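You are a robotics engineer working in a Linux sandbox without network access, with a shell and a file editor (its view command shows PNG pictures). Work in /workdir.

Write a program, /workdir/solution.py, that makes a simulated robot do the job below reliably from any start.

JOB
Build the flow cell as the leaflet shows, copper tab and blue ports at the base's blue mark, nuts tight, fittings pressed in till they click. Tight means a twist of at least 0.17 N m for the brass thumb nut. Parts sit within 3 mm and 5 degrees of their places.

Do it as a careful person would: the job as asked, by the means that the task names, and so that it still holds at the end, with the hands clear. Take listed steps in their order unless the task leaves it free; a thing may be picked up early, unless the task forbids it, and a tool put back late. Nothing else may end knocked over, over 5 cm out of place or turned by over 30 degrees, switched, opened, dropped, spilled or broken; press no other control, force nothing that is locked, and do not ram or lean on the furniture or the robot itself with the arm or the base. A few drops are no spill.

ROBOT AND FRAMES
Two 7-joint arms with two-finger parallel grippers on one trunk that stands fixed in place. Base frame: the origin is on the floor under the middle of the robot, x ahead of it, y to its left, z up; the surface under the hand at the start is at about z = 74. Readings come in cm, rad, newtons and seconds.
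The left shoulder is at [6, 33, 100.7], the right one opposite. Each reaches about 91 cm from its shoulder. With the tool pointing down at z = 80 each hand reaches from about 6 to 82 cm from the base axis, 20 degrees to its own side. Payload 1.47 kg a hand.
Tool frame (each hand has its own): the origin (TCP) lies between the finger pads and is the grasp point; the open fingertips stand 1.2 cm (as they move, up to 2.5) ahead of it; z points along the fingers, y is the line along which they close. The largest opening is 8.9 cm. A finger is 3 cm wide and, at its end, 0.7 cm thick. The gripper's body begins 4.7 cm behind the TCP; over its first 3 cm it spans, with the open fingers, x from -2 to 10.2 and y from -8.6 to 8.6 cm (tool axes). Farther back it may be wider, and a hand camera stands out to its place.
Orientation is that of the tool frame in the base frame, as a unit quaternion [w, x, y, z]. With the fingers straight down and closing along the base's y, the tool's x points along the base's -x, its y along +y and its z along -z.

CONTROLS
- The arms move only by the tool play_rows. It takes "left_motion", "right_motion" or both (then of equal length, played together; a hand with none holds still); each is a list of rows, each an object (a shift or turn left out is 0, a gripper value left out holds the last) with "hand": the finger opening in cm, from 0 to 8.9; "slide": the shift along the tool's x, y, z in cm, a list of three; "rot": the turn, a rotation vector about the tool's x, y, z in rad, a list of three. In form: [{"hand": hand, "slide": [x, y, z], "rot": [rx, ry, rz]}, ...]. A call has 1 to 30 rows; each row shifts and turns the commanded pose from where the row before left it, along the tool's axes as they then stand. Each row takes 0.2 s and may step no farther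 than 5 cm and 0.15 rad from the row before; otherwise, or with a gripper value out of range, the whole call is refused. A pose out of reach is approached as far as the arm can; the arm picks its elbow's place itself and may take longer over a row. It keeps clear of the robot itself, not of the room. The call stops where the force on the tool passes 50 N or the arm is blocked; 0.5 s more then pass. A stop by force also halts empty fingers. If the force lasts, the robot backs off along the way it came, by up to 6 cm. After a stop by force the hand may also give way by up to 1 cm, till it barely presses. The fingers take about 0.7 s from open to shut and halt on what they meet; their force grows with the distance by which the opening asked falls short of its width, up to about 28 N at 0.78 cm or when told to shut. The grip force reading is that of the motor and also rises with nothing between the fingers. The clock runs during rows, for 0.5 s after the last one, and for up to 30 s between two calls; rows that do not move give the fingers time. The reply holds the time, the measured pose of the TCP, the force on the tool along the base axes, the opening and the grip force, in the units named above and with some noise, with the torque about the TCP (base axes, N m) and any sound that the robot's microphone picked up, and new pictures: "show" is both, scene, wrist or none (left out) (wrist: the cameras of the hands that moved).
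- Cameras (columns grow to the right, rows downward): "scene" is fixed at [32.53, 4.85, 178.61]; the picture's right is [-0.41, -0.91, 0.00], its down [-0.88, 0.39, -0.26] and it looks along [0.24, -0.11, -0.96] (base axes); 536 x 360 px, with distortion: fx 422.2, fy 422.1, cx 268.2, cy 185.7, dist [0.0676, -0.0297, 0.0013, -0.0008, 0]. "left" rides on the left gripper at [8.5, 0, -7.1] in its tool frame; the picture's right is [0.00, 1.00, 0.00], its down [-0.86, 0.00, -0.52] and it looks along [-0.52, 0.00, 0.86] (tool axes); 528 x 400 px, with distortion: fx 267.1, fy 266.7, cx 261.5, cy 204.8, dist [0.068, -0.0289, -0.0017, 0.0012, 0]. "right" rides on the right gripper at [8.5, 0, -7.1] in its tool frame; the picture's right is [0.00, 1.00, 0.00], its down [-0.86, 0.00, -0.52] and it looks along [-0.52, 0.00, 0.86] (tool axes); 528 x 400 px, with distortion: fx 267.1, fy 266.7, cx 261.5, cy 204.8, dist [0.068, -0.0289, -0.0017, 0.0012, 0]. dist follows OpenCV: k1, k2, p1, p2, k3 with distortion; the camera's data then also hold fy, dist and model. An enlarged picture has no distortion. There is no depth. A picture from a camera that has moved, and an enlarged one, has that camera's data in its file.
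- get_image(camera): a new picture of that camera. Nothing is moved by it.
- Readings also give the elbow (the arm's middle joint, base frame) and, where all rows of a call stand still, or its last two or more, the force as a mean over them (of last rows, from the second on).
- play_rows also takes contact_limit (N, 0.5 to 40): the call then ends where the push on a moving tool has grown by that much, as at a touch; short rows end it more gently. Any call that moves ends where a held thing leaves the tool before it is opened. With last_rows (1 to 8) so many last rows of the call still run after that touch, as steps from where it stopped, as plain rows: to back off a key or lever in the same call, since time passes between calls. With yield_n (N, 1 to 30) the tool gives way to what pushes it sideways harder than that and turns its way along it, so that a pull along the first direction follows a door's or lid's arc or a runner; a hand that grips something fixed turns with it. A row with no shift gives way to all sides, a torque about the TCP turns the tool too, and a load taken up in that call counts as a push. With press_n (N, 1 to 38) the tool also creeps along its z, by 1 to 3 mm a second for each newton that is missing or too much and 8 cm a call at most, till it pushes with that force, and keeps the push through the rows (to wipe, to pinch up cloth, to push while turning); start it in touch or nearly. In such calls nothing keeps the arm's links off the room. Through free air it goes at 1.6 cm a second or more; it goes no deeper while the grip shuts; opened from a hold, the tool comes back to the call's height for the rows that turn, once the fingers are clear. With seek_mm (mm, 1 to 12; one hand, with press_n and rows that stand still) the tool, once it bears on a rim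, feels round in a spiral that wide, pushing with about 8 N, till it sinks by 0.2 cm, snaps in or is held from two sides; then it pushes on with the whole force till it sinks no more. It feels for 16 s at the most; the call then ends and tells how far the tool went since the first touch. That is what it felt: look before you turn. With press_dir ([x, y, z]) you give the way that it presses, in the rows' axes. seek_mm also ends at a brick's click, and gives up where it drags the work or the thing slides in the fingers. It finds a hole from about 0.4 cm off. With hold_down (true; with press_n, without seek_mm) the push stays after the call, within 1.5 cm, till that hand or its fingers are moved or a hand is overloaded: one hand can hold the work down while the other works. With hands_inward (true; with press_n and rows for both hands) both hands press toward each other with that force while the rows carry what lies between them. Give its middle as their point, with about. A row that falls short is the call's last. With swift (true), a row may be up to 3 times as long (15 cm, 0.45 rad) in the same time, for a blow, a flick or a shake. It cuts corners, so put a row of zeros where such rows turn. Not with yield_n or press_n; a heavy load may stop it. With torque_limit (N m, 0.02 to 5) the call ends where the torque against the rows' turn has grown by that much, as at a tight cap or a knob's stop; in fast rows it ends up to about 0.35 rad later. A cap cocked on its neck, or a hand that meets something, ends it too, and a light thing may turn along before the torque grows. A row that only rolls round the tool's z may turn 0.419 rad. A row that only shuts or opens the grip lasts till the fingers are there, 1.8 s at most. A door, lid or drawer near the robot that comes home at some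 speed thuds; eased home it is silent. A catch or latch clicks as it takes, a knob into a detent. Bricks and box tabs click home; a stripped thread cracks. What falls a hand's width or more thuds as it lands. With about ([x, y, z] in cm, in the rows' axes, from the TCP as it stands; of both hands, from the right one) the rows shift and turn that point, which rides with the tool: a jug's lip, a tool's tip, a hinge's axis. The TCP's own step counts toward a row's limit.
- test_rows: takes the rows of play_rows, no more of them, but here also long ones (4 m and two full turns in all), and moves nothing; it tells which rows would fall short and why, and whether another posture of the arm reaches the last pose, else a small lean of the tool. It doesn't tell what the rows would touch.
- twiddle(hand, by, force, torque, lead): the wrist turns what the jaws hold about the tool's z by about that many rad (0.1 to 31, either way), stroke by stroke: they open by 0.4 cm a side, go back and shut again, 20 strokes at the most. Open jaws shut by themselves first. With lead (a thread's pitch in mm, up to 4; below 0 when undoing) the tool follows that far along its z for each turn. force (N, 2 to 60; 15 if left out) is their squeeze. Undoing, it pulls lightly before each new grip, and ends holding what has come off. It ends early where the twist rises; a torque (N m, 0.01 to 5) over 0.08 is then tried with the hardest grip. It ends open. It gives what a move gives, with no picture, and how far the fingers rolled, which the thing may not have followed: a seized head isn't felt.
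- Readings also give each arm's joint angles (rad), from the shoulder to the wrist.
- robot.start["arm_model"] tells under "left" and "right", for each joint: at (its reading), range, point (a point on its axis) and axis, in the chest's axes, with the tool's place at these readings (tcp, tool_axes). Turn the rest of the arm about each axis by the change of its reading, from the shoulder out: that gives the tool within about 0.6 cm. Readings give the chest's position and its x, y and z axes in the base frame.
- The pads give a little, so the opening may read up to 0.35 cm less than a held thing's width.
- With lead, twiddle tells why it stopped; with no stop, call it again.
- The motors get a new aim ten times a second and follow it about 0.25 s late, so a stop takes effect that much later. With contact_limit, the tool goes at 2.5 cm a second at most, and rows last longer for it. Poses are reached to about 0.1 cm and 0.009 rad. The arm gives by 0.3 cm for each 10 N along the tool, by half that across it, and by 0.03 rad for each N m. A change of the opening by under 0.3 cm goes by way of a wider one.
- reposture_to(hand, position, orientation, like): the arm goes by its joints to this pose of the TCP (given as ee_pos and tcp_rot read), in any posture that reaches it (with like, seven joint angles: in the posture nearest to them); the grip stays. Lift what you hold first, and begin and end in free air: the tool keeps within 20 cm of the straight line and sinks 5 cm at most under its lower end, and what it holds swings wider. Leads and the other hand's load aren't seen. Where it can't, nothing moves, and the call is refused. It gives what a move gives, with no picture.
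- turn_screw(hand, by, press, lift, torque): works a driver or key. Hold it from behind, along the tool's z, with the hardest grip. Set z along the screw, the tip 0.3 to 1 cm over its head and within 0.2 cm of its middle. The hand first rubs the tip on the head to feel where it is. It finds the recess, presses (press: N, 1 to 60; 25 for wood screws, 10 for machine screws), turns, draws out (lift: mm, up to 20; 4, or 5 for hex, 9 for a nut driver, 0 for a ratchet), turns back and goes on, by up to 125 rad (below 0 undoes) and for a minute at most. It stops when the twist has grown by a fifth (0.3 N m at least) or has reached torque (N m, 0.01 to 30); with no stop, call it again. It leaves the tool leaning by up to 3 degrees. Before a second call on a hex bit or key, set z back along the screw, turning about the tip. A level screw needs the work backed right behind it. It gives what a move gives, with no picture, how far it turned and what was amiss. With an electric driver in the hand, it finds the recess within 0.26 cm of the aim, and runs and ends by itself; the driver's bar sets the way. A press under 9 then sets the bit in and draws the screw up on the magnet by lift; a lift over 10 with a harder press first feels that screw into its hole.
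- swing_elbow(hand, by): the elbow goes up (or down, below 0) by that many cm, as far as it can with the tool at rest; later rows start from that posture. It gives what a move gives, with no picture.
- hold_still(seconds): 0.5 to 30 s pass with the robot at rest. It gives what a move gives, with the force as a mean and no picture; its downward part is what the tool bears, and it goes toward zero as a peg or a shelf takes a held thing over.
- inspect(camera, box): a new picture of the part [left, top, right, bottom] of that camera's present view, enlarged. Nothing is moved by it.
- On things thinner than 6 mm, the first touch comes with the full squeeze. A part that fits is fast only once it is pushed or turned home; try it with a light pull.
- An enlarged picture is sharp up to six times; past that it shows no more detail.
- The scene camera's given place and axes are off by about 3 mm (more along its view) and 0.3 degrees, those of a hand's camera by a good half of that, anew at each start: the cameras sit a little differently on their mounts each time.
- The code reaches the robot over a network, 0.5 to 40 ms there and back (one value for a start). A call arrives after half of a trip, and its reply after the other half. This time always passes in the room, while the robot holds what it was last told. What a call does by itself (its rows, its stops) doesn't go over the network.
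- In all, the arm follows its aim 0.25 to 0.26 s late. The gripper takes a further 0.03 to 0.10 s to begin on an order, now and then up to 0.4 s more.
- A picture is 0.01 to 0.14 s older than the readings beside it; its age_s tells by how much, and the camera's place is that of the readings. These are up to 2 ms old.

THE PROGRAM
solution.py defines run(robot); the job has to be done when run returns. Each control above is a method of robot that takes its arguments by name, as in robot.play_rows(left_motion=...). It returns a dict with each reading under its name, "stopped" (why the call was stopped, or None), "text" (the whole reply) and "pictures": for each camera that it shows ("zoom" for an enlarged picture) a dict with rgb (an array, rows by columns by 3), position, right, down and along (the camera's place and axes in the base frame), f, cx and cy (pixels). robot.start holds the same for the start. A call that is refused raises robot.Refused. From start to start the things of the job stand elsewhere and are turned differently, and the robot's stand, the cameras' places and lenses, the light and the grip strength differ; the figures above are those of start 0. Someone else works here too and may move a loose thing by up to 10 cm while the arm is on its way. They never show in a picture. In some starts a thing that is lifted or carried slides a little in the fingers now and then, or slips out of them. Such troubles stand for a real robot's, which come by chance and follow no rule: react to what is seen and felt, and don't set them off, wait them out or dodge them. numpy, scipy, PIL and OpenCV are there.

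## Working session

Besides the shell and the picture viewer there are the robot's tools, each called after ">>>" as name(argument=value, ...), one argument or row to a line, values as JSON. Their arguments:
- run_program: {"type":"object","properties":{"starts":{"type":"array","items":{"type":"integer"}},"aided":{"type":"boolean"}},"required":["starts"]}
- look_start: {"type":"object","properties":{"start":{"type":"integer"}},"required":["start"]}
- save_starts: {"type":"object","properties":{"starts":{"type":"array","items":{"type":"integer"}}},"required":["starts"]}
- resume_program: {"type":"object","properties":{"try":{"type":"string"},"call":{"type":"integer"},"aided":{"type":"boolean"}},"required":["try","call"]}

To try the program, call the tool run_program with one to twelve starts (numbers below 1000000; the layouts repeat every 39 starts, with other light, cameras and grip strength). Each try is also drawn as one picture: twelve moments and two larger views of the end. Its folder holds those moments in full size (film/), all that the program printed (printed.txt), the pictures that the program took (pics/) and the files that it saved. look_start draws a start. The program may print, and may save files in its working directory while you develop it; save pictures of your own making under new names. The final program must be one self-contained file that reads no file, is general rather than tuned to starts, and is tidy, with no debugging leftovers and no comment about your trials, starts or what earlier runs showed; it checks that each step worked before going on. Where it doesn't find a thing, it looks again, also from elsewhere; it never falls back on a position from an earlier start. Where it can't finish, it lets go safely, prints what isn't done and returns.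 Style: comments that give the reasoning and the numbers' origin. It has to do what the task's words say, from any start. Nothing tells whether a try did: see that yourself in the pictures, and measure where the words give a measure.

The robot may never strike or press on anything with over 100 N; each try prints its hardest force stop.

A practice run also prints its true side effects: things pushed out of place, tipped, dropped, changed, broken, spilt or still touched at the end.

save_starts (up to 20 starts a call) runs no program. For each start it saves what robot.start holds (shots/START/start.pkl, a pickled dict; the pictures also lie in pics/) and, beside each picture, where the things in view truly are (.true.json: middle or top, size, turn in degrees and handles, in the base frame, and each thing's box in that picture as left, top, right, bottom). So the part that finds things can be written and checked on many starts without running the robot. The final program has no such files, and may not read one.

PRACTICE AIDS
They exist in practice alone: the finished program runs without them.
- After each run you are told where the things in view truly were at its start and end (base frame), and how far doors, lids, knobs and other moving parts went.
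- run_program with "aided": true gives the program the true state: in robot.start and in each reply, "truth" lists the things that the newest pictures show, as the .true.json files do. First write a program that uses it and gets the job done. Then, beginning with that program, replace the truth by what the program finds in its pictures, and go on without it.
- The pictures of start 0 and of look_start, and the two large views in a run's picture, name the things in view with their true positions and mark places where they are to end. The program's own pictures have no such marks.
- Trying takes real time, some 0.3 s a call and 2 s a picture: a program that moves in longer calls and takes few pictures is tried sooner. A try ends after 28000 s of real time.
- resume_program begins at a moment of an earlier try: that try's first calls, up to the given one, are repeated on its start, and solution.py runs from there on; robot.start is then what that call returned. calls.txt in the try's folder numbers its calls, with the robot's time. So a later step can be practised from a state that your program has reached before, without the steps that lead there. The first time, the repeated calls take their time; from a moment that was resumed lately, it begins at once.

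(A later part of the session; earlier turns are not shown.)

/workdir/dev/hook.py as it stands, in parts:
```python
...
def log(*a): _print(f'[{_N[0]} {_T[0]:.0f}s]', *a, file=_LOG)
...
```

>>> run_program(
  starts=[0,6,9,12,2,3,4,7,5,8,10,11],
  aided=true,
)

```text
start 0: the program ran to its end; ended at 2228 s after 864 calls; force stops 0; side effects: none; picture: runs/025_start0/film.png
truly, at the start (base frame, cm): cell base middle [58.4, -12.0, 78.2], turned 15.0 degrees; copper cathode middle [46.8, 16.8, 75.6], turned -177.0 degrees; black gasket middle [48.5, 8.9, 75.6], turned -177.0 degrees; white flow frame middle [69.7, 2.1, 75.9], turned 3.0 degrees; black gasket middle [59.4, 1.5, 75.6], turned 3.0 degrees; orange membrane middle [58.9, 9.5, 75.6], turned 3.0 degrees; black gasket middle [69.3, 10.1, 75.6], turned 3.0 degrees; white flow frame middle [49.0, 0.9, 75.9], turned -177.0 degrees; black gasket middle [58.4, 17.5, 75.6], turned 3.0 degrees; titanium anode middle [70.0, 18.2, 75.6], turned 3.0 degrees; carbon felt pad middle [49.4, -41.2, 74.5], turned -83.0 degrees; cell end plate middle [37.9, -22.1, 74.7], turned 92.0 degrees; brass thumb nut middle [45.7, -13.1, 74.8], turned 9.0 degrees; brass thumb nut middle [53.5, -22.2, 74.8], turned 69.0 degrees; brass thumb nut middle [64.1, -25.1, 74.8], turned 36.0 degrees; brass thumb nut middle [55.8, -39.1, 74.8], turned 66.0 degrees
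truly, at the end (base frame, cm): cell base middle [63.6, -8.0, 78.2], turned 3.0 degrees; copper cathode middle [62.3, -8.0, 76.1], turned -178.0 degrees; black gasket middle [63.6, -7.9, 76.4], turned -177.0 degrees; white flow frame middle [63.6, -8.0, 78.6], turned 3.0 degrees; black gasket middle [63.6, -8.0, 77.5], turned 3.0 degrees; orange membrane middle [63.5, -8.0, 77.8], turned 3.0 degrees; black gasket middle [63.6, -8.0, 79.2], turned 3.0 degrees; white flow frame middle [63.5, -7.9, 77.0], turned -177.0 degrees; black gasket middle [63.6, -8.0, 78.1], turned 3.0 degrees; titanium anode middle [64.8, -7.9, 79.5], turned 3.0 degrees; cell end plate middle [63.6, -7.9, 80.3], turned 3.0 degrees; brass thumb nut middle [59.1, -11.2, 81.8], turned 120.0 degrees; brass thumb nut middle [68.0, -4.7, 81.8], turned 135.0 degrees; brass thumb nut middle [58.8, -5.2, 81.8], turned 9.0 degrees; brass thumb nut middle [68.3, -10.7, 81.8], turned -99.0 degrees; blue hose fitting middle [62.1, -6.5, 81.9], turned 19.0 degrees
[72] the fingers closed to 2.16 cm on the felt pad; looking again
[386] the base is not where it was; looking again
[719] the blue fitting does not sit in the fingers as it should; looking again
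[862] The cell is built.
[862] sim 2228 s, real 4494 s, cpu 436 s

start 6: the program ran to its end; ended at 438 s after 227 calls; force stops 0; side effects: none; picture: runs/025_start6/film.png
truly, at the start (base frame, cm): cell base middle [68.0, -6.5, 78.2], turned -179.0 degrees; copper cathode middle [48.1, 18.9, 75.6], turned -174.0 degrees; black gasket middle [50.1, 11.1, 75.6], turned -174.0 degrees; white flow frame middle [71.7, 5.4, 75.9], turned 6.0 degrees; black gasket middle [61.4, 4.3, 75.6], turned 6.0 degrees; orange membrane middle [60.5, 12.2, 75.6], turned 6.0 degrees; black gasket middle [70.8, 13.3, 75.6], turned 6.0 degrees; white flow frame middle [51.0, 3.1, 75.9], turned -174.0 degrees; black gasket middle [59.6, 20.2, 75.6], turned 6.0 degrees; titanium anode middle [71.2, 21.4, 75.6], turned 6.0 degrees; carbon felt pad middle [57.0, -6.1, 74.5], turned -75.0 degrees; cell end plate middle [45.6, -28.6, 74.7], turned 26.0 degrees; brass thumb nut middle [55.5, -17.4, 74.8], turned 126.0 degrees; brass thumb nut middle [58.4, -24.5, 74.8], turned 71.0 degrees; brass thumb nut middle [57.5, -31.6, 74.8], turned 79.0 degrees; brass thumb nut middle [61.6, -38.0, 74.8], turned -57.0 degrees
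truly, at the end (base frame, cm): cell base middle [65.6, -9.7, 78.2], turned 164.0 degrees; copper cathode middle [66.8, -10.0, 76.1], turned -16.0 degrees; black gasket middle [65.6, -9.7, 76.4], turned 164.0 degrees; white flow frame middle [71.7, 5.4, 75.9], turned 6.0 degrees; black gasket middle [65.6, -9.7, 77.5], turned -17.0 degrees; orange membrane middle [65.7, -9.7, 77.8], turned -16.0 degrees; black gasket middle [70.8, 13.3, 75.6], turned 6.0 degrees; white flow frame middle [65.7, -9.7, 77.0], turned 163.0 degrees; black gasket middle [49.3, 18.9, 75.6], turned 6.0 degrees; titanium anode middle [71.2, 21.4, 75.6], turned 6.0 degrees; carbon felt pad middle [65.6, -9.6, 76.8], turned 164.0 degrees; cell end plate middle [45.6, -28.6, 74.7], turned 26.0 degrees; brass thumb nut middle [55.5, -17.4, 74.8], turned 126.0 degrees; brass thumb nut middle [58.4, -24.5, 74.8], turned 71.0 degrees; brass thumb nut middle [57.5, -31.6, 74.8], turned 79.0 degrees; blue hose fitting middle [63.8, -19.1, 75.8], turned -11.0 degrees
[40] the base is not where it was; looking again
et_down', lambda s, r, dt, *a, **k: log('  SETDOWN', ps(r.T), 'fallen' * r.fallen))
                                                                               ~~~~~~~~~^~~~~~~~~~
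TypeError: can't multiply sequence by non-int of type 'numpy.bool'

[227] sim 438 s, real 883 s, cpu 98 s

start 9: the program ran to its end; ended at 421 s after 210 calls; force stops 0; side effects: none; picture: runs/025_start9/film.png
truly, at the start (base frame, cm): cell base middle [55.9, -9.0, 78.2], turned 47.0 degrees; copper cathode middle [51.6, 22.6, 75.6], turned 178.0 degrees; black gasket middle [52.6, 14.6, 75.6], turned 178.0 degrees; white flow frame middle [73.1, 6.0, 75.9], turned -2.0 degrees; black gasket middle [62.7, 6.3, 75.6], turned -2.0 degrees; orange membrane middle [63.0, 14.3, 75.6], turned -2.0 degrees; black gasket middle [73.3, 14.0, 75.6], turned -2.0 degrees; white flow frame middle [52.3, 6.6, 75.9], turned 178.0 degrees; black gasket middle [63.2, 22.3, 75.6], turned -2.0 degrees; titanium anode middle [74.8, 22.0, 75.6], turned -2.0 degrees; carbon felt pad middle [72.3, -10.6, 74.5], turned 66.0 degrees; cell end plate middle [39.1, -12.3, 74.7], turned -125.0 degrees; brass thumb nut middle [52.8, -20.6, 74.8], turned 106.0 degrees; brass thumb nut middle [58.5, -21.3, 74.8], turned -63.0 degrees; brass thumb nut middle [63.8, -24.9, 74.8], turned 52.0 degrees; brass thumb nut middle [51.2, -31.4, 74.8], turned 142.0 degrees
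truly, at the end (base frame, cm): cell base middle [55.9, -9.0, 78.2], turned 47.0 degrees; copper cathode middle [55.1, -9.9, 76.1], turned -133.0 degrees; black gasket middle [55.9, -9.0, 76.4], turned -133.0 degrees; white flow frame middle [73.1, 6.0, 75.9], turned -2.0 degrees; black gasket middle [55.9, -9.0, 77.5], turned 47.0 degrees; orange membrane middle [62.9, 6.2, 75.6], turned -1.0 degrees; black gasket middle [73.3, 14.0, 75.6], turned -2.0 degrees; white flow frame middle [55.9, -9.0, 77.0], turned -133.0 degrees; black gasket middle [63.2, 22.3, 75.6], turned -2.0 degrees; titanium anode middle [74.8, 22.0, 75.6], turned -2.0 degrees; carbon felt pad middle [55.9, -8.9, 76.8], turned 47.0 degrees; cell end plate middle [39.1, -12.3, 74.7], turned -125.0 degrees; brass thumb nut middle [52.8, -20.6, 74.8], turned 106.0 degrees; brass thumb nut middle [58.5, -21.3, 74.8], turned -63.0 degrees; brass thumb nut middle [63.8, -24.9, 74.8], turned 52.0 degrees; brass thumb nut middle [51.2, -31.4, 74.8], turned 142.0 degrees
[95] the flow frame is no longer in the right hand; looking again
et_down', lambda s, r, dt, *a, **k: log('  SETDOWN', ps(r.T), 'fallen' * r.fallen))
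                                                                               ~~~~~~~~~^~~~~~~~~~
TypeError: can't multiply sequence by non-int of type 'numpy.bool'

[209] sim 421 s, real 916 s, cpu 124 s

start 12: the program ran to its end; ended at 1447 s after 610 calls; force stops 0; side effects: none; picture: runs/025_start12/film.png
truly, at the start (base frame, cm): cell base middle [62.0, -20.8, 78.2], turned -91.0 degrees; copper cathode middle [45.5, 8.0, 75.6], turned -167.0 degrees; black gasket middle [48.4, 0.5, 75.6], turned -167.0 degrees; white flow frame middle [70.5, -2.8, 75.9], turned 13.0 degrees; black gasket middle [60.3, -5.1, 75.6], turned 13.0 degrees; orange membrane middle [58.6, 2.7, 75.6], turned 13.0 degrees; black gasket middle [68.7, 5.0, 75.6], turned 13.0 degrees; white flow frame middle [50.2, -7.3, 75.9], turned -167.0 degrees; black gasket middle [56.8, 10.5, 75.6], turned 13.0 degrees; titanium anode middle [68.1, 13.1, 75.6], turned 13.0 degrees; carbon felt pad middle [52.7, -42.8, 74.5], turned 46.0 degrees; cell end plate middle [44.9, -23.6, 74.7], turned -68.0 degrees; brass thumb nut middle [68.7, -30.4, 74.8], turned 4.0 degrees; brass thumb nut middle [62.8, -32.5, 74.8], turned 79.0 degrees; brass thumb nut middle [66.9, -37.3, 74.8], turned 98.0 degrees; brass thumb nut middle [82.3, -44.1, 74.8], turned 67.0 degrees
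truly, at the end (base frame, cm): cell base middle [61.9, -20.9, 78.2], turned -93.0 degrees; copper cathode middle [62.0, -19.7, 76.1], turned 87.0 degrees; black gasket middle [62.0, -20.9, 76.4], turned -93.0 degrees; white flow frame middle [61.9, -21.0, 78.7], turned 87.0 degrees; black gasket middle [62.0, -20.9, 77.5], turned 87.0 degrees; orange membrane middle [62.0, -20.9, 77.8], turned 87.0 degrees; black gasket middle [61.9, -20.9, 79.2], turned 88.0 degrees; white flow frame middle [62.0, -20.9, 77.0], turned -93.0 degrees; black gasket middle [61.9, -20.9, 78.1], turned 87.0 degrees; titanium anode middle [61.9, -22.1, 79.5], turned -93.0 degrees; cell end plate middle [61.9, -20.9, 80.4], turned -92.0 degrees; brass thumb nut middle [58.7, -25.4, 82.0], turned -86.0 degrees; brass thumb nut middle [59.1, -16.2, 82.0], turned 25.0 degrees; brass thumb nut middle [64.7, -25.7, 82.0], turned -26.0 degrees; brass thumb nut middle [64.1, -35.2, 74.8], turned -78.0 degrees; blue hose fitting middle [77.4, -20.9, 75.8], turned -89.0 degrees
[72] the fingers closed to 2.19 cm on the felt pad; looking again
[290] the end plate is no longer in the right hand; looking again
[484] the thumb nut is no longer in the right hand; looking again
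[523] the thumb nut is no longer in the right hand; looking again
[554] there is no room to grasp the thumb nut; looking again
[582] there is no room to grasp the thumb nut; looking again
[610] there is no room to grasp the thumb nut; looking again
          ~~~~~~~~~~~~~~~~~~~~~~~~~~~~^^^^^^^^^^^^^
  File "solution.py", line 2198, in f
    if _T[0] > _CAP[0] or _CAP[1] < 0: raise RuntimeError('dev cap')
                                       ^^^^^^^^^^^^^^^^^^^^^^^^^^^^^
RuntimeError: dev cap

[610] sim 1447 s, real 3013 s, cpu 543 s

start 2: the program ran to its end; ended at 465 s after 156 calls; force stops 0; side effects: none; picture: runs/025_start2/film.png
truly, at the start (base frame, cm): cell base middle [65.6, -9.5, 78.2], turned 18.0 degrees; copper cathode middle [51.2, 19.6, 75.6], turned 175.0 degrees; black gasket middle [51.7, 11.5, 75.6], turned 175.0 degrees; white flow frame middle [71.8, 1.8, 75.9], turned -5.0 degrees; black gasket middle [61.4, 2.7, 75.6], turned -5.0 degrees; orange membrane middle [62.1, 10.7, 75.6], turned -5.0 degrees; black gasket middle [72.4, 9.8, 75.6], turned -5.0 degrees; white flow frame middle [51.0, 3.5, 75.9], turned 175.0 degrees; black gasket middle [62.7, 18.6, 75.6], turned -5.0 degrees; titanium anode middle [74.3, 17.7, 75.6], turned -5.0 degrees; carbon felt pad middle [48.9, -34.8, 74.5], turned -63.0 degrees; cell end plate middle [47.2, -20.1, 74.7], turned -172.0 degrees; brass thumb nut middle [61.6, -20.2, 74.8], turned 99.0 degrees; brass thumb nut middle [57.5, -26.3, 74.8], turned 88.0 degrees; brass thumb nut middle [62.5, -31.0, 74.8], turned -1.0 degrees; brass thumb nut middle [54.6, -33.0, 74.8], turned 29.0 degrees
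truly, at the end (base frame, cm): cell base middle [65.6, -9.5, 78.2], turned 18.0 degrees; copper cathode middle [64.5, -9.9, 76.1], turned -162.0 degrees; black gasket middle [51.7, 11.5, 75.6], turned 175.0 degrees; white flow frame middle [71.8, 1.8, 75.9], turned -5.0 degrees; black gasket middle [61.4, 2.7, 75.6], turned -5.0 degrees; orange membrane middle [62.1, 10.7, 75.6], turned -5.0 degrees; black gasket middle [72.4, 9.8, 75.6], turned -5.0 degrees; white flow frame middle [51.0, 3.5, 75.9], turned 175.0 degrees; black gasket middle [62.7, 18.6, 75.6], turned -5.0 degrees; titanium anode middle [74.3, 17.7, 75.6], turned -5.0 degrees; carbon felt pad middle [48.9, -34.8, 74.5], turned -63.0 degrees; cell end plate middle [47.2, -20.1, 74.7], turned -172.0 degrees; brass thumb nut middle [61.6, -20.2, 74.8], turned 99.0 degrees; brass thumb nut middle [57.5, -26.3, 74.8], turned 88.0 degrees; brass thumb nut middle [62.5, -31.0, 74.8], turned -1.0 degrees; brass thumb nut middle [54.6, -33.0, 74.8], turned 29.0 degrees
[40] the copper cathode is no longer in the right hand; looking again
[72] a copper cathode is not seen; looking again
[100] no copper cathode was found; looking again
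[128] no copper cathode was found; looking again
[156] no copper cathode was found; looking again
          ~~~~~~~~~~~~~~~~~~~~~~~~~~~~^^^^^^^^^^^^^
  File "solution.py", line 2198, in f
    if _T[0] > _CAP[0] or _CAP[1] < 0: raise RuntimeError('dev cap')
                                       ^^^^^^^^^^^^^^^^^^^^^^^^^^^^^
RuntimeError: dev cap

[156] sim 465 s, real 1584 s, cpu 549 s

start 3: the program ran to its end; ended at 2463 s after 950 calls; force stops 0; side effects: none; picture: runs/025_start3/film.png
truly, at the start (base frame, cm): cell base middle [51.9, -13.3, 78.2], turned 10.0 degrees; copper cathode middle [51.1, 20.0, 75.6], turned 174.0 degrees; black gasket middle [51.5, 11.9, 75.6], turned 174.0 degrees; white flow frame middle [71.5, 1.9, 75.9], turned -6.0 degrees; black gasket middle [61.1, 2.9, 75.6], turned -6.0 degrees; orange membrane middle [61.9, 10.9, 75.6], turned -6.0 degrees; black gasket middle [72.2, 9.9, 75.6], turned -6.0 degrees; white flow frame middle [50.8, 4.0, 75.9], turned 174.0 degrees; black gasket middle [62.7, 18.9, 75.6], turned -6.0 degrees; titanium anode middle [74.2, 17.7, 75.6], turned -6.0 degrees; carbon felt pad middle [52.2, -41.8, 74.5], turned 22.0 degrees; cell end plate middle [40.3, -31.9, 74.7], turned 81.0 degrees; brass thumb nut middle [63.6, -11.6, 74.8], turned -94.0 degrees; brass thumb nut middle [62.2, -21.0, 74.8], turned 83.0 degrees; brass thumb nut middle [59.0, -31.9, 74.8], turned 100.0 degrees; brass thumb nut middle [51.7, -34.0, 74.8], turned 31.0 degrees
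truly, at the end (base frame, cm): cell base middle [51.6, -13.4, 78.2], turned 9.0 degrees; copper cathode middle [50.4, -13.6, 76.1], turned -171.0 degrees; black gasket middle [51.6, -13.5, 76.4], turned -171.0 degrees; white flow frame middle [51.7, -13.5, 78.6], turned 9.0 degrees; black gasket middle [51.7, -13.4, 77.5], turned 9.0 degrees; orange membrane middle [51.7, -13.4, 77.8], turned 9.0 degrees; black gasket middle [51.7, -13.4, 79.2], turned 10.0 degrees; white flow frame middle [51.7, -13.4, 77.0], turned -171.0 degrees; black gasket middle [51.7, -13.4, 78.1], turned 9.0 degrees; titanium anode middle [52.9, -13.2, 79.5], turned 9.0 degrees; cell end plate middle [51.7, -13.5, 80.3], turned 9.0 degrees; brass thumb nut middle [46.6, -11.2, 81.8], turned -105.0 degrees; brass thumb nut middle [56.7, -15.7, 81.8], turned -57.0 degrees; brass thumb nut middle [55.7, -9.8, 81.8], turned 168.0 degrees; brass thumb nut middle [47.6, -17.1, 81.8], turned -127.0 degrees; blue hose fitting middle [50.0, -12.2, 81.9], turned 53.0 degrees
[36] the copper cathode is no longer in the right hand; looking again
[100] the gasket is no longer in the right hand; looking again
[161] the felt pad has slid in the fingers; looking again
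[166] the felt pad is no longer in the right hand; looking again
[400] the gasket is no longer in the left hand; looking again
[479] the titanium anode is no longer in the left hand; looking again
[837] the blue fitting has slid in the fingers; looking again
[950] The cell is built.
[950] sim 2463 s, real 4698 s, cpu 550 s

start 4: the program ran to its end; ended at 1142 s after 506 calls; force stops 0; side effects: none; picture: runs/025_start4/film.png
truly, at the start (base frame, cm): cell base middle [56.0, -8.0, 78.2], turned -89.0 degrees; copper cathode middle [51.2, 19.5, 75.6], turned -180.0 degrees; black gasket middle [52.4, 11.5, 75.6], turned -180.0 degrees; white flow frame middle [73.2, 3.5, 75.9], turned 0.0 degrees; black gasket middle [62.8, 3.5, 75.6], turned 0.0 degrees; orange membrane middle [62.8, 11.5, 75.6], turned 0.0 degrees; black gasket middle [73.2, 11.5, 75.6], turned 0.0 degrees; white flow frame middle [52.4, 3.5, 75.9], turned -180.0 degrees; black gasket middle [62.8, 19.5, 75.6], turned 0.0 degrees; titanium anode middle [74.4, 19.5, 75.6], turned 0.0 degrees; carbon felt pad middle [58.3, -32.2, 74.5], turned -36.0 degrees; cell end plate middle [38.9, -8.8, 74.7], turned -56.0 degrees; brass thumb nut middle [63.9, -16.8, 74.8], turned 76.0 degrees; brass thumb nut middle [51.7, -28.2, 74.8], turned 86.0 degrees; brass thumb nut middle [66.7, -41.8, 74.8], turned 88.0 degrees; brass thumb nut middle [52.7, -37.7, 74.8], turned -168.0 degrees
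truly, at the end (base frame, cm): cell base middle [56.0, -8.0, 78.2], turned -89.0 degrees; copper cathode middle [56.0, -6.8, 76.1], turned 91.0 degrees; black gasket middle [56.1, -7.9, 76.4], turned -89.0 degrees; white flow frame middle [56.0, -8.0, 78.6], turned 91.0 degrees; black gasket middle [56.0, -7.9, 77.5], turned 91.0 degrees; orange membrane middle [56.0, -7.9, 77.8], turned 91.0 degrees; black gasket middle [56.0, -8.0, 79.2], turned 91.0 degrees; white flow frame middle [56.1, -7.9, 77.0], turned -89.0 degrees; black gasket middle [56.0, -7.9, 78.1], turned 91.0 degrees; titanium anode middle [56.0, -9.2, 79.5], turned -89.0 degrees; cell end plate middle [38.9, -8.8, 74.7], turned -56.0 degrees; brass thumb nut middle [63.9, -16.8, 74.8], turned 76.0 degrees; brass thumb nut middle [51.7, -28.2, 74.8], turned 86.0 degrees; brass thumb nut middle [66.7, -41.8, 74.8], turned 88.0 degrees; brass thumb nut middle [52.7, -37.7, 74.8], turned -168.0 degrees; blue hose fitting middle [63.8, -30.2, 75.8], turned -94.0 degrees
[77] the felt pad is no longer in the right hand; looking again
[239] the flow frame is no longer in the right hand; looking again
[353] the titanium anode is no longer in the left hand; looking again
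[402] the titanium anode is no longer in the right hand; looking again
[434] there is no room to grasp the titanium anode; looking again
[470] there is no room to grasp the titanium anode; looking again
[506] there is no room to grasp the titanium anode; looking again
          ~~~~~~~~~~~~~~~~~~~~~~~~~~~~^^^^^^^^^^^^^
  File "solution.py", line 2198, in f
    if _T[0] > _CAP[0] or _CAP[1] < 0: raise RuntimeError('dev cap')
                                       ^^^^^^^^^^^^^^^^^^^^^^^^^^^^^
RuntimeError: dev cap

[506] sim 1142 s, real 2139 s, cpu 497 s

start 7: the program ran to its end; ended at 462 s after 156 calls; force stops 0; side effects: none; picture: runs/025_start7/film.png
truly, at the start (base frame, cm): cell base middle [53.2, -11.2, 78.2], turned -144.0 degrees; copper cathode middle [45.7, 17.7, 75.6], turned -179.0 degrees; black gasket middle [47.1, 9.7, 75.6], turned -179.0 degrees; white flow frame middle [68.0, 2.2, 75.9], turned 1.0 degrees; black gasket middle [57.6, 2.0, 75.6], turned 1.0 degrees; orange membrane middle [57.5, 10.0, 75.6], turned 1.0 degrees; black gasket middle [67.9, 10.2, 75.6], turned 1.0 degrees; white flow frame middle [47.2, 1.7, 75.9], turned -179.0 degrees; black gasket middle [57.3, 18.0, 75.6], turned 1.0 degrees; titanium anode middle [68.9, 18.2, 75.6], turned 1.0 degrees; carbon felt pad middle [39.5, -40.7, 74.5], turned 100.0 degrees; cell end plate middle [44.7, -28.4, 74.7], turned 136.0 degrees; brass thumb nut middle [68.4, -8.3, 74.8], turned 11.0 degrees; brass thumb nut middle [65.9, -21.8, 74.8], turned -164.0 degrees; brass thumb nut middle [64.3, -39.6, 74.8], turned 93.0 degrees; brass thumb nut middle [55.6, -40.6, 74.8], turned -74.0 degrees
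truly, at the end (base frame, cm): cell base middle [53.2, -11.2, 78.2], turned -144.0 degrees; copper cathode middle [55.6, -12.3, 78.5], turned 36.0 degrees; black gasket middle [47.1, 9.7, 75.6], turned -179.0 degrees; white flow frame middle [68.0, 2.2, 75.9], turned 1.0 degrees; black gasket middle [57.6, 2.0, 75.6], turned 1.0 degrees; orange membrane middle [57.5, 10.0, 75.6], turned 1.0 degrees; black gasket middle [67.9, 10.2, 75.6], turned 1.0 degrees; white flow frame middle [47.2, 1.7, 75.9], turned -179.0 degrees; black gasket middle [57.3, 18.0, 75.6], turned 1.0 degrees; titanium anode middle [68.9, 18.2, 75.6], turned 1.0 degrees; carbon felt pad middle [39.5, -40.7, 74.5], turned 100.0 degrees; cell end plate middle [44.7, -28.4, 74.7], turned 136.0 degrees; brass thumb nut middle [68.4, -8.3, 74.8], turned 11.0 degrees; brass thumb nut middle [65.9, -21.8, 74.8], turned -164.0 degrees; brass thumb nut middle [64.3, -39.6, 74.8], turned 93.0 degrees; brass thumb nut middle [55.6, -40.6, 74.8], turned -74.0 degrees
[40] the copper cathode is no longer in the right hand; looking again
[72] a copper cathode is not seen; looking again
[100] no copper cathode was found; looking again
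[128] no copper cathode was found; looking again
[156] no copper cathode was found; looking again
          ~~~~~~~~~~~~~~~~~~~~~~~~~~~~^^^^^^^^^^^^^
  File "solution.py", line 2198, in f
    if _T[0] > _CAP[0] or _CAP[1] < 0: raise RuntimeError('dev cap')
                                       ^^^^^^^^^^^^^^^^^^^^^^^^^^^^^
RuntimeError: dev cap

[156] sim 462 s, real 1449 s, cpu 469 s

start 5: the program did not end by itself; ended at 562 s after 323 calls; force stops 0; side effects: none; picture: runs/025_start5/film.png
truly, at the start (base frame, cm): cell base middle [51.7, -10.4, 78.2], turned 167.0 degrees; copper cathode middle [43.1, 23.6, 75.6], turned 176.0 degrees; black gasket middle [43.8, 15.5, 75.6], turned 176.0 degrees; white flow frame middle [64.0, 6.1, 75.9], turned -4.0 degrees; black gasket middle [53.6, 6.8, 75.6], turned -4.0 degrees; orange membrane middle [54.1, 14.8, 75.6], turned -4.0 degrees; black gasket middle [64.5, 14.1, 75.6], turned -4.0 degrees; white flow frame middle [43.2, 7.5, 75.9], turned 176.0 degrees; black gasket middle [54.7, 22.8, 75.6], turned -4.0 degrees; titanium anode middle [66.3, 22.0, 75.6], turned -4.0 degrees; carbon felt pad middle [56.1, -37.4, 74.5], turned 177.0 degrees; cell end plate middle [50.7, -25.4, 74.7], turned -112.0 degrees; brass thumb nut middle [70.2, -13.8, 74.8], turned -78.0 degrees; brass thumb nut middle [61.2, -22.7, 74.8], turned 69.0 degrees; brass thumb nut middle [60.5, -32.2, 74.8], turned 104.0 degrees; brass thumb nut middle [63.7, -37.1, 74.8], turned 2.0 degrees
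truly, at the end (base frame, cm): cell base middle [51.7, -10.4, 78.2], turned 167.0 degrees; copper cathode middle [52.8, -10.6, 76.1], turned -14.0 degrees; black gasket middle [51.7, -10.3, 76.4], turned 167.0 degrees; white flow frame middle [51.7, -10.4, 78.6], turned -13.0 degrees; black gasket middle [51.7, -10.4, 77.5], turned -13.0 degrees; orange membrane middle [51.7, -10.4, 77.8], turned -13.0 degrees; black gasket middle [51.7, -10.4, 79.2], turned -13.0 degrees; white flow frame middle [51.7, -10.3, 77.0], turned 167.0 degrees; black gasket middle [51.7, -10.4, 78.1], turned -13.0 degrees; titanium anode middle [50.5, -10.1, 79.5], turned 167.0 degrees; cell end plate middle [51.7, -10.4, 80.3], turned 166.0 degrees; brass thumb nut middle [70.2, -13.8, 74.8], turned -78.0 degrees; brass thumb nut middle [61.2, -22.7, 74.8], turned 69.0 degrees; brass thumb nut middle [60.5, -32.2, 74.8], turned 104.0 degrees; brass thumb nut middle [63.7, -37.1, 74.8], turned 2.0 degrees; blue hose fitting middle [75.2, -13.8, 75.8], turned 0.0 degrees
[291] the end plate is no longer in the right hand; looking again

start 8: the program ran to its end; ended at 3169 s after 1307 calls; force stops 0; side effects: none; picture: runs/025_start8/film.png
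truly, at the start (base frame, cm): cell base middle [67.8, -9.0, 78.2], turned -144.0 degrees; copper cathode middle [43.3, 23.2, 75.6], turned 175.0 degrees; black gasket middle [43.9, 15.2, 75.6], turned 175.0 degrees; white flow frame middle [64.0, 5.6, 75.9], turned -5.0 degrees; black gasket middle [53.6, 6.4, 75.6], turned -5.0 degrees; orange membrane middle [54.3, 14.4, 75.6], turned -5.0 degrees; black gasket middle [64.6, 13.5, 75.6], turned -5.0 degrees; white flow frame middle [43.3, 7.2, 75.9], turned 175.0 degrees; black gasket middle [54.9, 22.3, 75.6], turned -5.0 degrees; titanium anode middle [66.5, 21.4, 75.6], turned -5.0 degrees; carbon felt pad middle [51.1, -41.6, 74.5], turned 103.0 degrees; cell end plate middle [38.0, -16.7, 74.7], turned 88.0 degrees; brass thumb nut middle [52.1, -21.9, 74.8], turned 81.0 degrees; brass thumb nut middle [59.9, -30.9, 74.8], turned 51.0 degrees; brass thumb nut middle [62.0, -37.5, 74.8], turned 82.0 degrees; brass thumb nut middle [47.8, -32.5, 74.8], turned 61.0 degrees
truly, at the end (base frame, cm): cell base middle [65.6, -9.5, 78.2], turned -145.0 degrees; copper cathode middle [66.6, -8.8, 76.1], turned 36.0 degrees; black gasket middle [65.6, -9.5, 76.4], turned -145.0 degrees; white flow frame middle [65.6, -9.5, 78.6], turned 35.0 degrees; black gasket middle [65.6, -9.5, 77.5], turned 35.0 degrees; orange membrane middle [65.6, -9.5, 77.8], turned 36.0 degrees; black gasket middle [65.6, -9.6, 79.2], turned 35.0 degrees; white flow frame middle [65.6, -9.5, 77.0], turned -144.0 degrees; black gasket middle [65.6, -9.5, 78.1], turned 35.0 degrees; titanium anode middle [64.6, -10.2, 79.5], turned -145.0 degrees; cell end plate middle [65.6, -9.5, 80.3], turned -145.0 degrees; brass thumb nut middle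 [63.6, -14.6, 81.8], turned -79.0 degrees; brass thumb nut middle [60.1, -9.7, 81.8], turned -32.0 degrees; brass thumb nut middle [71.1, -9.3, 81.8], turned 30.0 degrees; brass thumb nut middle [67.6, -4.4, 81.8], turned -117.0 degrees; blue hose fitting middle [65.9, -7.4, 81.9], turned -39.0 degrees
[334] the thumb nut is no longer in the right hand; looking again
[410] the thumb nut is no longer in the right hand; looking again
[549] the thumb nut has slid in the fingers; looking again
[598] the thumb nut is no longer in the right hand; looking again
[708] the thumb nut is no longer in the right hand; looking again
[1094] the blue fitting is no longer in the right hand; looking again
[1152] the blue fitting does not sit in the fingers as it should; looking again
[1274] the blue fitting is no longer in the right hand; looking again
ge, grid, None, cv2.INTER_LINEAR)
cv2.error: OpenCV(4.12.0) /io/opencv/modules/imgproc/src/imgwarp.cpp:1713: error: (-215:Assertion failed) dst.cols < SHRT_MAX && dst.rows < SHRT_MAX && src.cols < SHRT_MAX && src.rows < SHRT_MAX in function 'remap'


[1305] sim 3169 s, real 5509 s, cpu 571 s

start 10: the program ran to its end; ended at 2747 s after 1072 calls; force stops 0; side effects: none; picture: runs/025_start10/film.png
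truly, at the start (base frame, cm): cell base middle [63.7, -8.7, 78.2], turned 162.0 degrees; copper cathode middle [50.0, 23.4, 75.6], turned 175.0 degrees; black gasket middle [50.4, 15.4, 75.6], turned 175.0 degrees; white flow frame middle [70.4, 5.4, 75.9], turned -5.0 degrees; black gasket middle [60.0, 6.4, 75.6], turned -5.0 degrees; orange membrane middle [60.8, 14.4, 75.6], turned -5.0 degrees; black gasket middle [71.1, 13.4, 75.6], turned -5.0 degrees; white flow frame middle [49.7, 7.4, 75.9], turned 175.0 degrees; black gasket middle [61.5, 22.3, 75.6], turned -5.0 degrees; titanium anode middle [73.1, 21.2, 75.6], turned -5.0 degrees; carbon felt pad middle [45.1, -27.5, 74.5], turned 149.0 degrees; cell end plate middle [43.6, -15.0, 74.7], turned -139.0 degrees; brass thumb nut middle [54.6, -21.9, 74.8], turned -59.0 degrees; brass thumb nut middle [51.7, -29.5, 74.8], turned 89.0 degrees; brass thumb nut middle [63.9, -27.2, 74.8], turned 177.0 degrees; brass thumb nut middle [55.3, -34.3, 74.8], turned 32.0 degrees
truly, at the end (base frame, cm): cell base middle [60.5, -9.1, 78.2], turned 159.0 degrees; copper cathode middle [61.6, -9.6, 76.1], turned -21.0 degrees; black gasket middle [60.5, -9.1, 76.4], turned 158.0 degrees; white flow frame middle [60.4, -9.1, 78.6], turned -21.0 degrees; black gasket middle [60.4, -9.1, 77.5], turned -21.0 degrees; orange membrane middle [60.5, -9.1, 77.8], turned -22.0 degrees; black gasket middle [60.5, -9.1, 79.2], turned -22.0 degrees; white flow frame middle [60.4, -9.1, 77.0], turned 159.0 degrees; black gasket middle [60.5, -9.2, 78.1], turned -22.0 degrees; titanium anode middle [59.3, -8.6, 79.5], turned 158.0 degrees; cell end plate middle [60.4, -9.1, 80.3], turned 159.0 degrees; brass thumb nut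 middle [57.3, -4.7, 81.8], turned 148.0 degrees; brass thumb nut middle [65.8, -8.0, 81.8], turned -68.0 degrees; brass thumb nut middle [63.7, -13.6, 81.8], turned 129.0 degrees; brass thumb nut middle [55.1, -10.2, 81.8], turned 55.0 degrees; blue hose fitting middle [61.3, -11.0, 81.9], turned -9.0 degrees
[92] the flow frame is no longer in the right hand; looking again
[293] the gasket is no longer in the right hand; looking again
[476] injected, but still held; looking again
[521] the fingers closed to 1.67 cm on the thumb nut; looking again
[638] injected, but still held; looking again
[684] the thumb nut is no longer in the right hand; looking again
[860] the red fitting is no longer in the right hand; looking again
[904] the red fitting cannot be put down as it is held; looking again
[1071] The cell is built.
[1071] sim 2747 s, real 4966 s, cpu 610 s

start 11: the program did not end by itself; ended at 636 s after 352 calls; force stops 0; side effects: none; picture: runs/025_start11/film.png
truly, at the start (base frame, cm): cell base middle [67.4, -9.3, 78.2], turned 157.0 degrees; copper cathode middle [47.3, 21.3, 75.6], turned -176.0 degrees; black gasket middle [49.0, 13.4, 75.6], turned -176.0 degrees; white flow frame middle [70.2, 6.7, 75.9], turned 4.0 degrees; black gasket middle [59.9, 6.1, 75.6], turned 4.0 degrees; orange membrane middle [59.4, 14.0, 75.6], turned 4.0 degrees; black gasket middle [69.7, 14.7, 75.6], turned 4.0 degrees; white flow frame middle [49.5, 5.4, 75.9], turned -176.0 degrees; black gasket middle [58.8, 22.0, 75.6], turned 4.0 degrees; titanium anode middle [70.4, 22.8, 75.6], turned 4.0 degrees; carbon felt pad middle [50.2, -28.1, 74.5], turned -15.0 degrees; cell end plate middle [48.9, -8.7, 74.7], turned 105.0 degrees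; brass thumb nut middle [54.2, -22.6, 74.8], turned 19.0 degrees; brass thumb nut middle [62.1, -21.9, 74.8], turned 57.0 degrees; brass thumb nut middle [56.5, -29.2, 74.8], turned -106.0 degrees; brass thumb nut middle [56.2, -41.2, 74.8], turned 100.0 degrees
truly, at the end (base frame, cm): cell base middle [66.0, -9.8, 78.2], turned 157.0 degrees; copper cathode middle [67.1, -10.2, 76.1], turned -23.0 degrees; black gasket middle [66.1, -9.8, 76.4], turned 157.0 degrees; white flow frame middle [66.1, -9.7, 78.6], turned -23.0 degrees; black gasket middle [66.1, -9.7, 77.5], turned -23.0 degrees; orange membrane middle [66.1, -9.7, 77.8], turned -23.0 degrees; black gasket middle [66.1, -9.7, 79.2], turned -23.0 degrees; white flow frame middle [66.0, -9.8, 77.0], turned 158.0 degrees; black gasket middle [66.1, -9.8, 78.1], turned -22.0 degrees; titanium anode middle [65.0, -9.3, 79.5], turned 157.0 degrees; cell end plate middle [66.0, -9.8, 80.3], turned 158.0 degrees; brass thumb nut middle [54.2, -22.6, 74.8], turned 19.0 degrees; brass thumb nut middle [62.1, -21.9, 74.8], turned 57.0 degrees; brass thumb nut middle [56.5, -29.2, 74.8], turned -106.0 degrees; brass thumb nut middle [56.2, -41.2, 74.8], turned 100.0 degrees; blue hose fitting middle [75.5, -22.0, 74.6], turned 83.0 degrees
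[321] the end plate is no longer in the right hand; looking again
```

```bash
cd /workdir; cat > tools/ev.sh <<'E'
#!/bin/bash
# ev.sh RUN_startN : the events of a try
grep -E "PRINT|INJECT|STRAY|CHOOSE.*(fallen|odd)|SETDOWN.*fallen|REFUSED|heard: (pop|thud|crack)" /workdir/runs/$1/log.txt | sed -e 's/; looking again//' -e 's/stopped in row.*//' | cut -c1-${2:-210}
E
chmod +x tools/ev.sh; for s in 5 11 2 7 0; do echo "== $s"; tools/ev.sh 025_start$s; done; tail -3 runs/025_start5/log.txt | cut -c1-200; cat runs/025_start5/printed.txt | tail -5; ls runs/025_start5
```

```text
== 5
[289 498s] INJECT end plate play_rows [ 51.63 -10.41  86.51]
[291 500s] PRINT the end plate is no longer in the right hand
== 11
[319 564s] INJECT end plate play_rows [66.11 -9.72 86.63]
[321 566s] PRINT the end plate is no longer in the right hand
== 2
[38 84s] INJECT copper cathode play_rows [65.62 -9.55 86.24]
[40 86s] PRINT the copper cathode is no longer in the right hand
[72 160s] STRAY copper cathode [65.56 -9.54 84.18] 70 14 cpu 102 None
[72 160s] PRINT a copper cathode is not seen
[100 262s] STRAY copper cathode [65.56 -9.54 84.18] 70 14 cpu 62 None
[100 262s] PRINT no copper cathode was found
[128 363s] STRAY copper cathode [65.56 -9.54 84.18] 70 14 cpu 83 None
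[128 363s] PRINT no copper cathode was found
[156 465s] STRAY copper cathode [65.56 -9.54 84.18] 70 14 cpu 98 None
[156 465s] PRINT no copper cathode was found
[156 465s] PRINT sim 465 s, real 1584 s, cpu 549 s
== 7
[40 90s] PRINT the copper cathode is no longer in the right hand
[72 168s] STRAY copper cathode [ 53.21 -11.26  81.04] 70 14 cpu 68 None
[72 168s] PRINT a copper cathode is not seen
[100 265s] STRAY copper cathode [ 53.21 -11.26  81.04] 70 14 cpu 65 None
[100 265s] PRINT no copper cathode was found
[128 363s] STRAY copper cathode [ 53.21 -11.26  81.04] 70 14 cpu 76 None
[128 363s] PRINT no copper cathode was found
[156 462s] STRAY copper cathode [ 53.21 -11.26  81.04] 70 14 cpu 56 None
[156 462s] PRINT no copper cathode was found
[156 462s] PRINT sim 462 s, real 1449 s, cpu 469 s
== 0
[72 137s] PRINT the fingers closed to 2.16 cm on the felt pad
[104 216s] STRAY felt pad [ 46.39 -35.96  74.  ] 3 14 cpu 18 ('(46.47 -36.02 74.10 y98.8 t0.7) T1', '0.82', 'truth d [ 0.03  0.01 -0.1 ] yaw -81.0 tilt 0')
[104 216s] CHOOSE felt pad (46.47 -36.01 74.00 y98.8 t0.0) fallen right (46.47 -36.01 76.94 y-81.2 t0.0) w3.0  direct cpu 0.2
[386 778s] PRINT the base is not where it was
[396 810s]   SETDOWN (56.00 -24.00 74.00 y60.0 t0.0) fallen
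[425 869s] STRAY thumb nut [ 55.82 -24.03  74.  ] 3 14 cpu 13 ('(55.83 -23.96 74.04 y0.0 t0.8) T1', '0.66', 'truth d [ 0.08 -0.03 -0.04] yaw 120.0 tilt 0')
[425 869s] CHOOSE thumb nut (55.82 -23.97 74.00 y0.0 t0.0) fallen right (55.82 -23.97 76.80 y15.0 t0.0) w2.5  direct cpu 1.8
[642 1775s]    REFUSED reposture_to it found no way there; nothing moved [ 66.7 -36.4  90. ] [ 0.05  0.85  0.01  0.98 -0.27  1.63 -0.35] [-0.13  0.98 -0.02  0.87  0.39  0.93  1.98]
[642 1775s]    REFUSED reposture_to it found no way there; nothing moved [ 75.7 -34.7  88.3] [-0.04  0.91 -0.    0.93  0.06  1.28  0.81] [-0.13  0.98 -0.02  0.87  0.39  0.93  1.98]
[719 1891s] PRINT the blue fitting does not sit in the fingers as it should
[728 1924s]   SETDOWN (64.00 -20.00 74.00 y15.0 t0.0) fallen
[757 1981s] STRAY blue fitting [ 65.25 -19.15  74.64] 3 14 cpu 8 ('(65.29 -19.16 74.69 y26.9 t89.2) T89', '0.65', None)
[757 1981s] CHOOSE blue fitting (65.29 -19.16 74.69 y26.9 t89.2) fallen right (66.08 -18.85 76.67 y21.7 t0.0) w1.3  via (65.65 -20.00 74.63 y90.0 t90.0) cpu 13.1
[773 2032s]   SETDOWN (64.00 -18.35 74.63 y-0.0 t90.0) fallen
[782 2048s] STRAY blue fitting [ 64.   -18.35  74.63] 6 4 cpu 3 ('(63.87 -18.43 74.71 y-84.6 t89.6) T90', '0.59', None)
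[782 2048s] CHOOSE blue fitting (63.87 -18.43 74.71 y-84.6 t89.6) fallen right (63.83 -21.37 76.85 y89.2 t55.0) w1.3  via (64.00 -20.00 74.00 y0.0 t0.0) cpu 3.7
[798 2088s]   SETDOWN (64.00 -20.00 74.00 y90.0 t0.0) fallen
[807 2104s] STRAY blue fitting [ 64. -20.  74.] 6 4 cpu 4 ('(64.03 -19.99 74.09 y-0.0 t0.2) T0', '0.73', None)
[807 2104s] CHOOSE blue fitting (64.03 -19.99 74.00 y-0.0 t0.0) fallen right (64.03 -19.99 78.30 y15.0 t0.0) w1.3  direct cpu 2.6
[826 2137s] CHOOSE blue fitting (71.98 -9.00 74.00 y0.0 t0.0)  right (73.16 -9.00 78.69 y0.0 t12.0) w1.3 odd via (64.00 -16.00 74.00 y0.0 t0.0) cpu 106.9
[862 2228s] PRINT The cell is built.
[862 2228s] PRINT sim 2228 s, real 4494 s, cpu 436 s
[318 553s]     repo r 0  [46.77, -5.45, 89.62] w 8.83 F [0.2, 0.4, 0.1] q3 0.1 q7 -1.8
[320 559s]     repo r 0  [46.79, -15.2, 89.62] w 8.83 F [0.1, 0.4, 0.6] q3 -0.1 q7 2.8
[322 562s]     repo r 0  [56.56, -15.23, 89.57] w 8.83 F [0.4, 0.9, -0.6] q3 -0.1 q7 1.1
[291] the end plate is no longer in the right hand; looking again
calls.txt
choices.pkl
film
film.png
log.txt
pics
pics.pkl
printed.txt
solution.py
states.pkl
```

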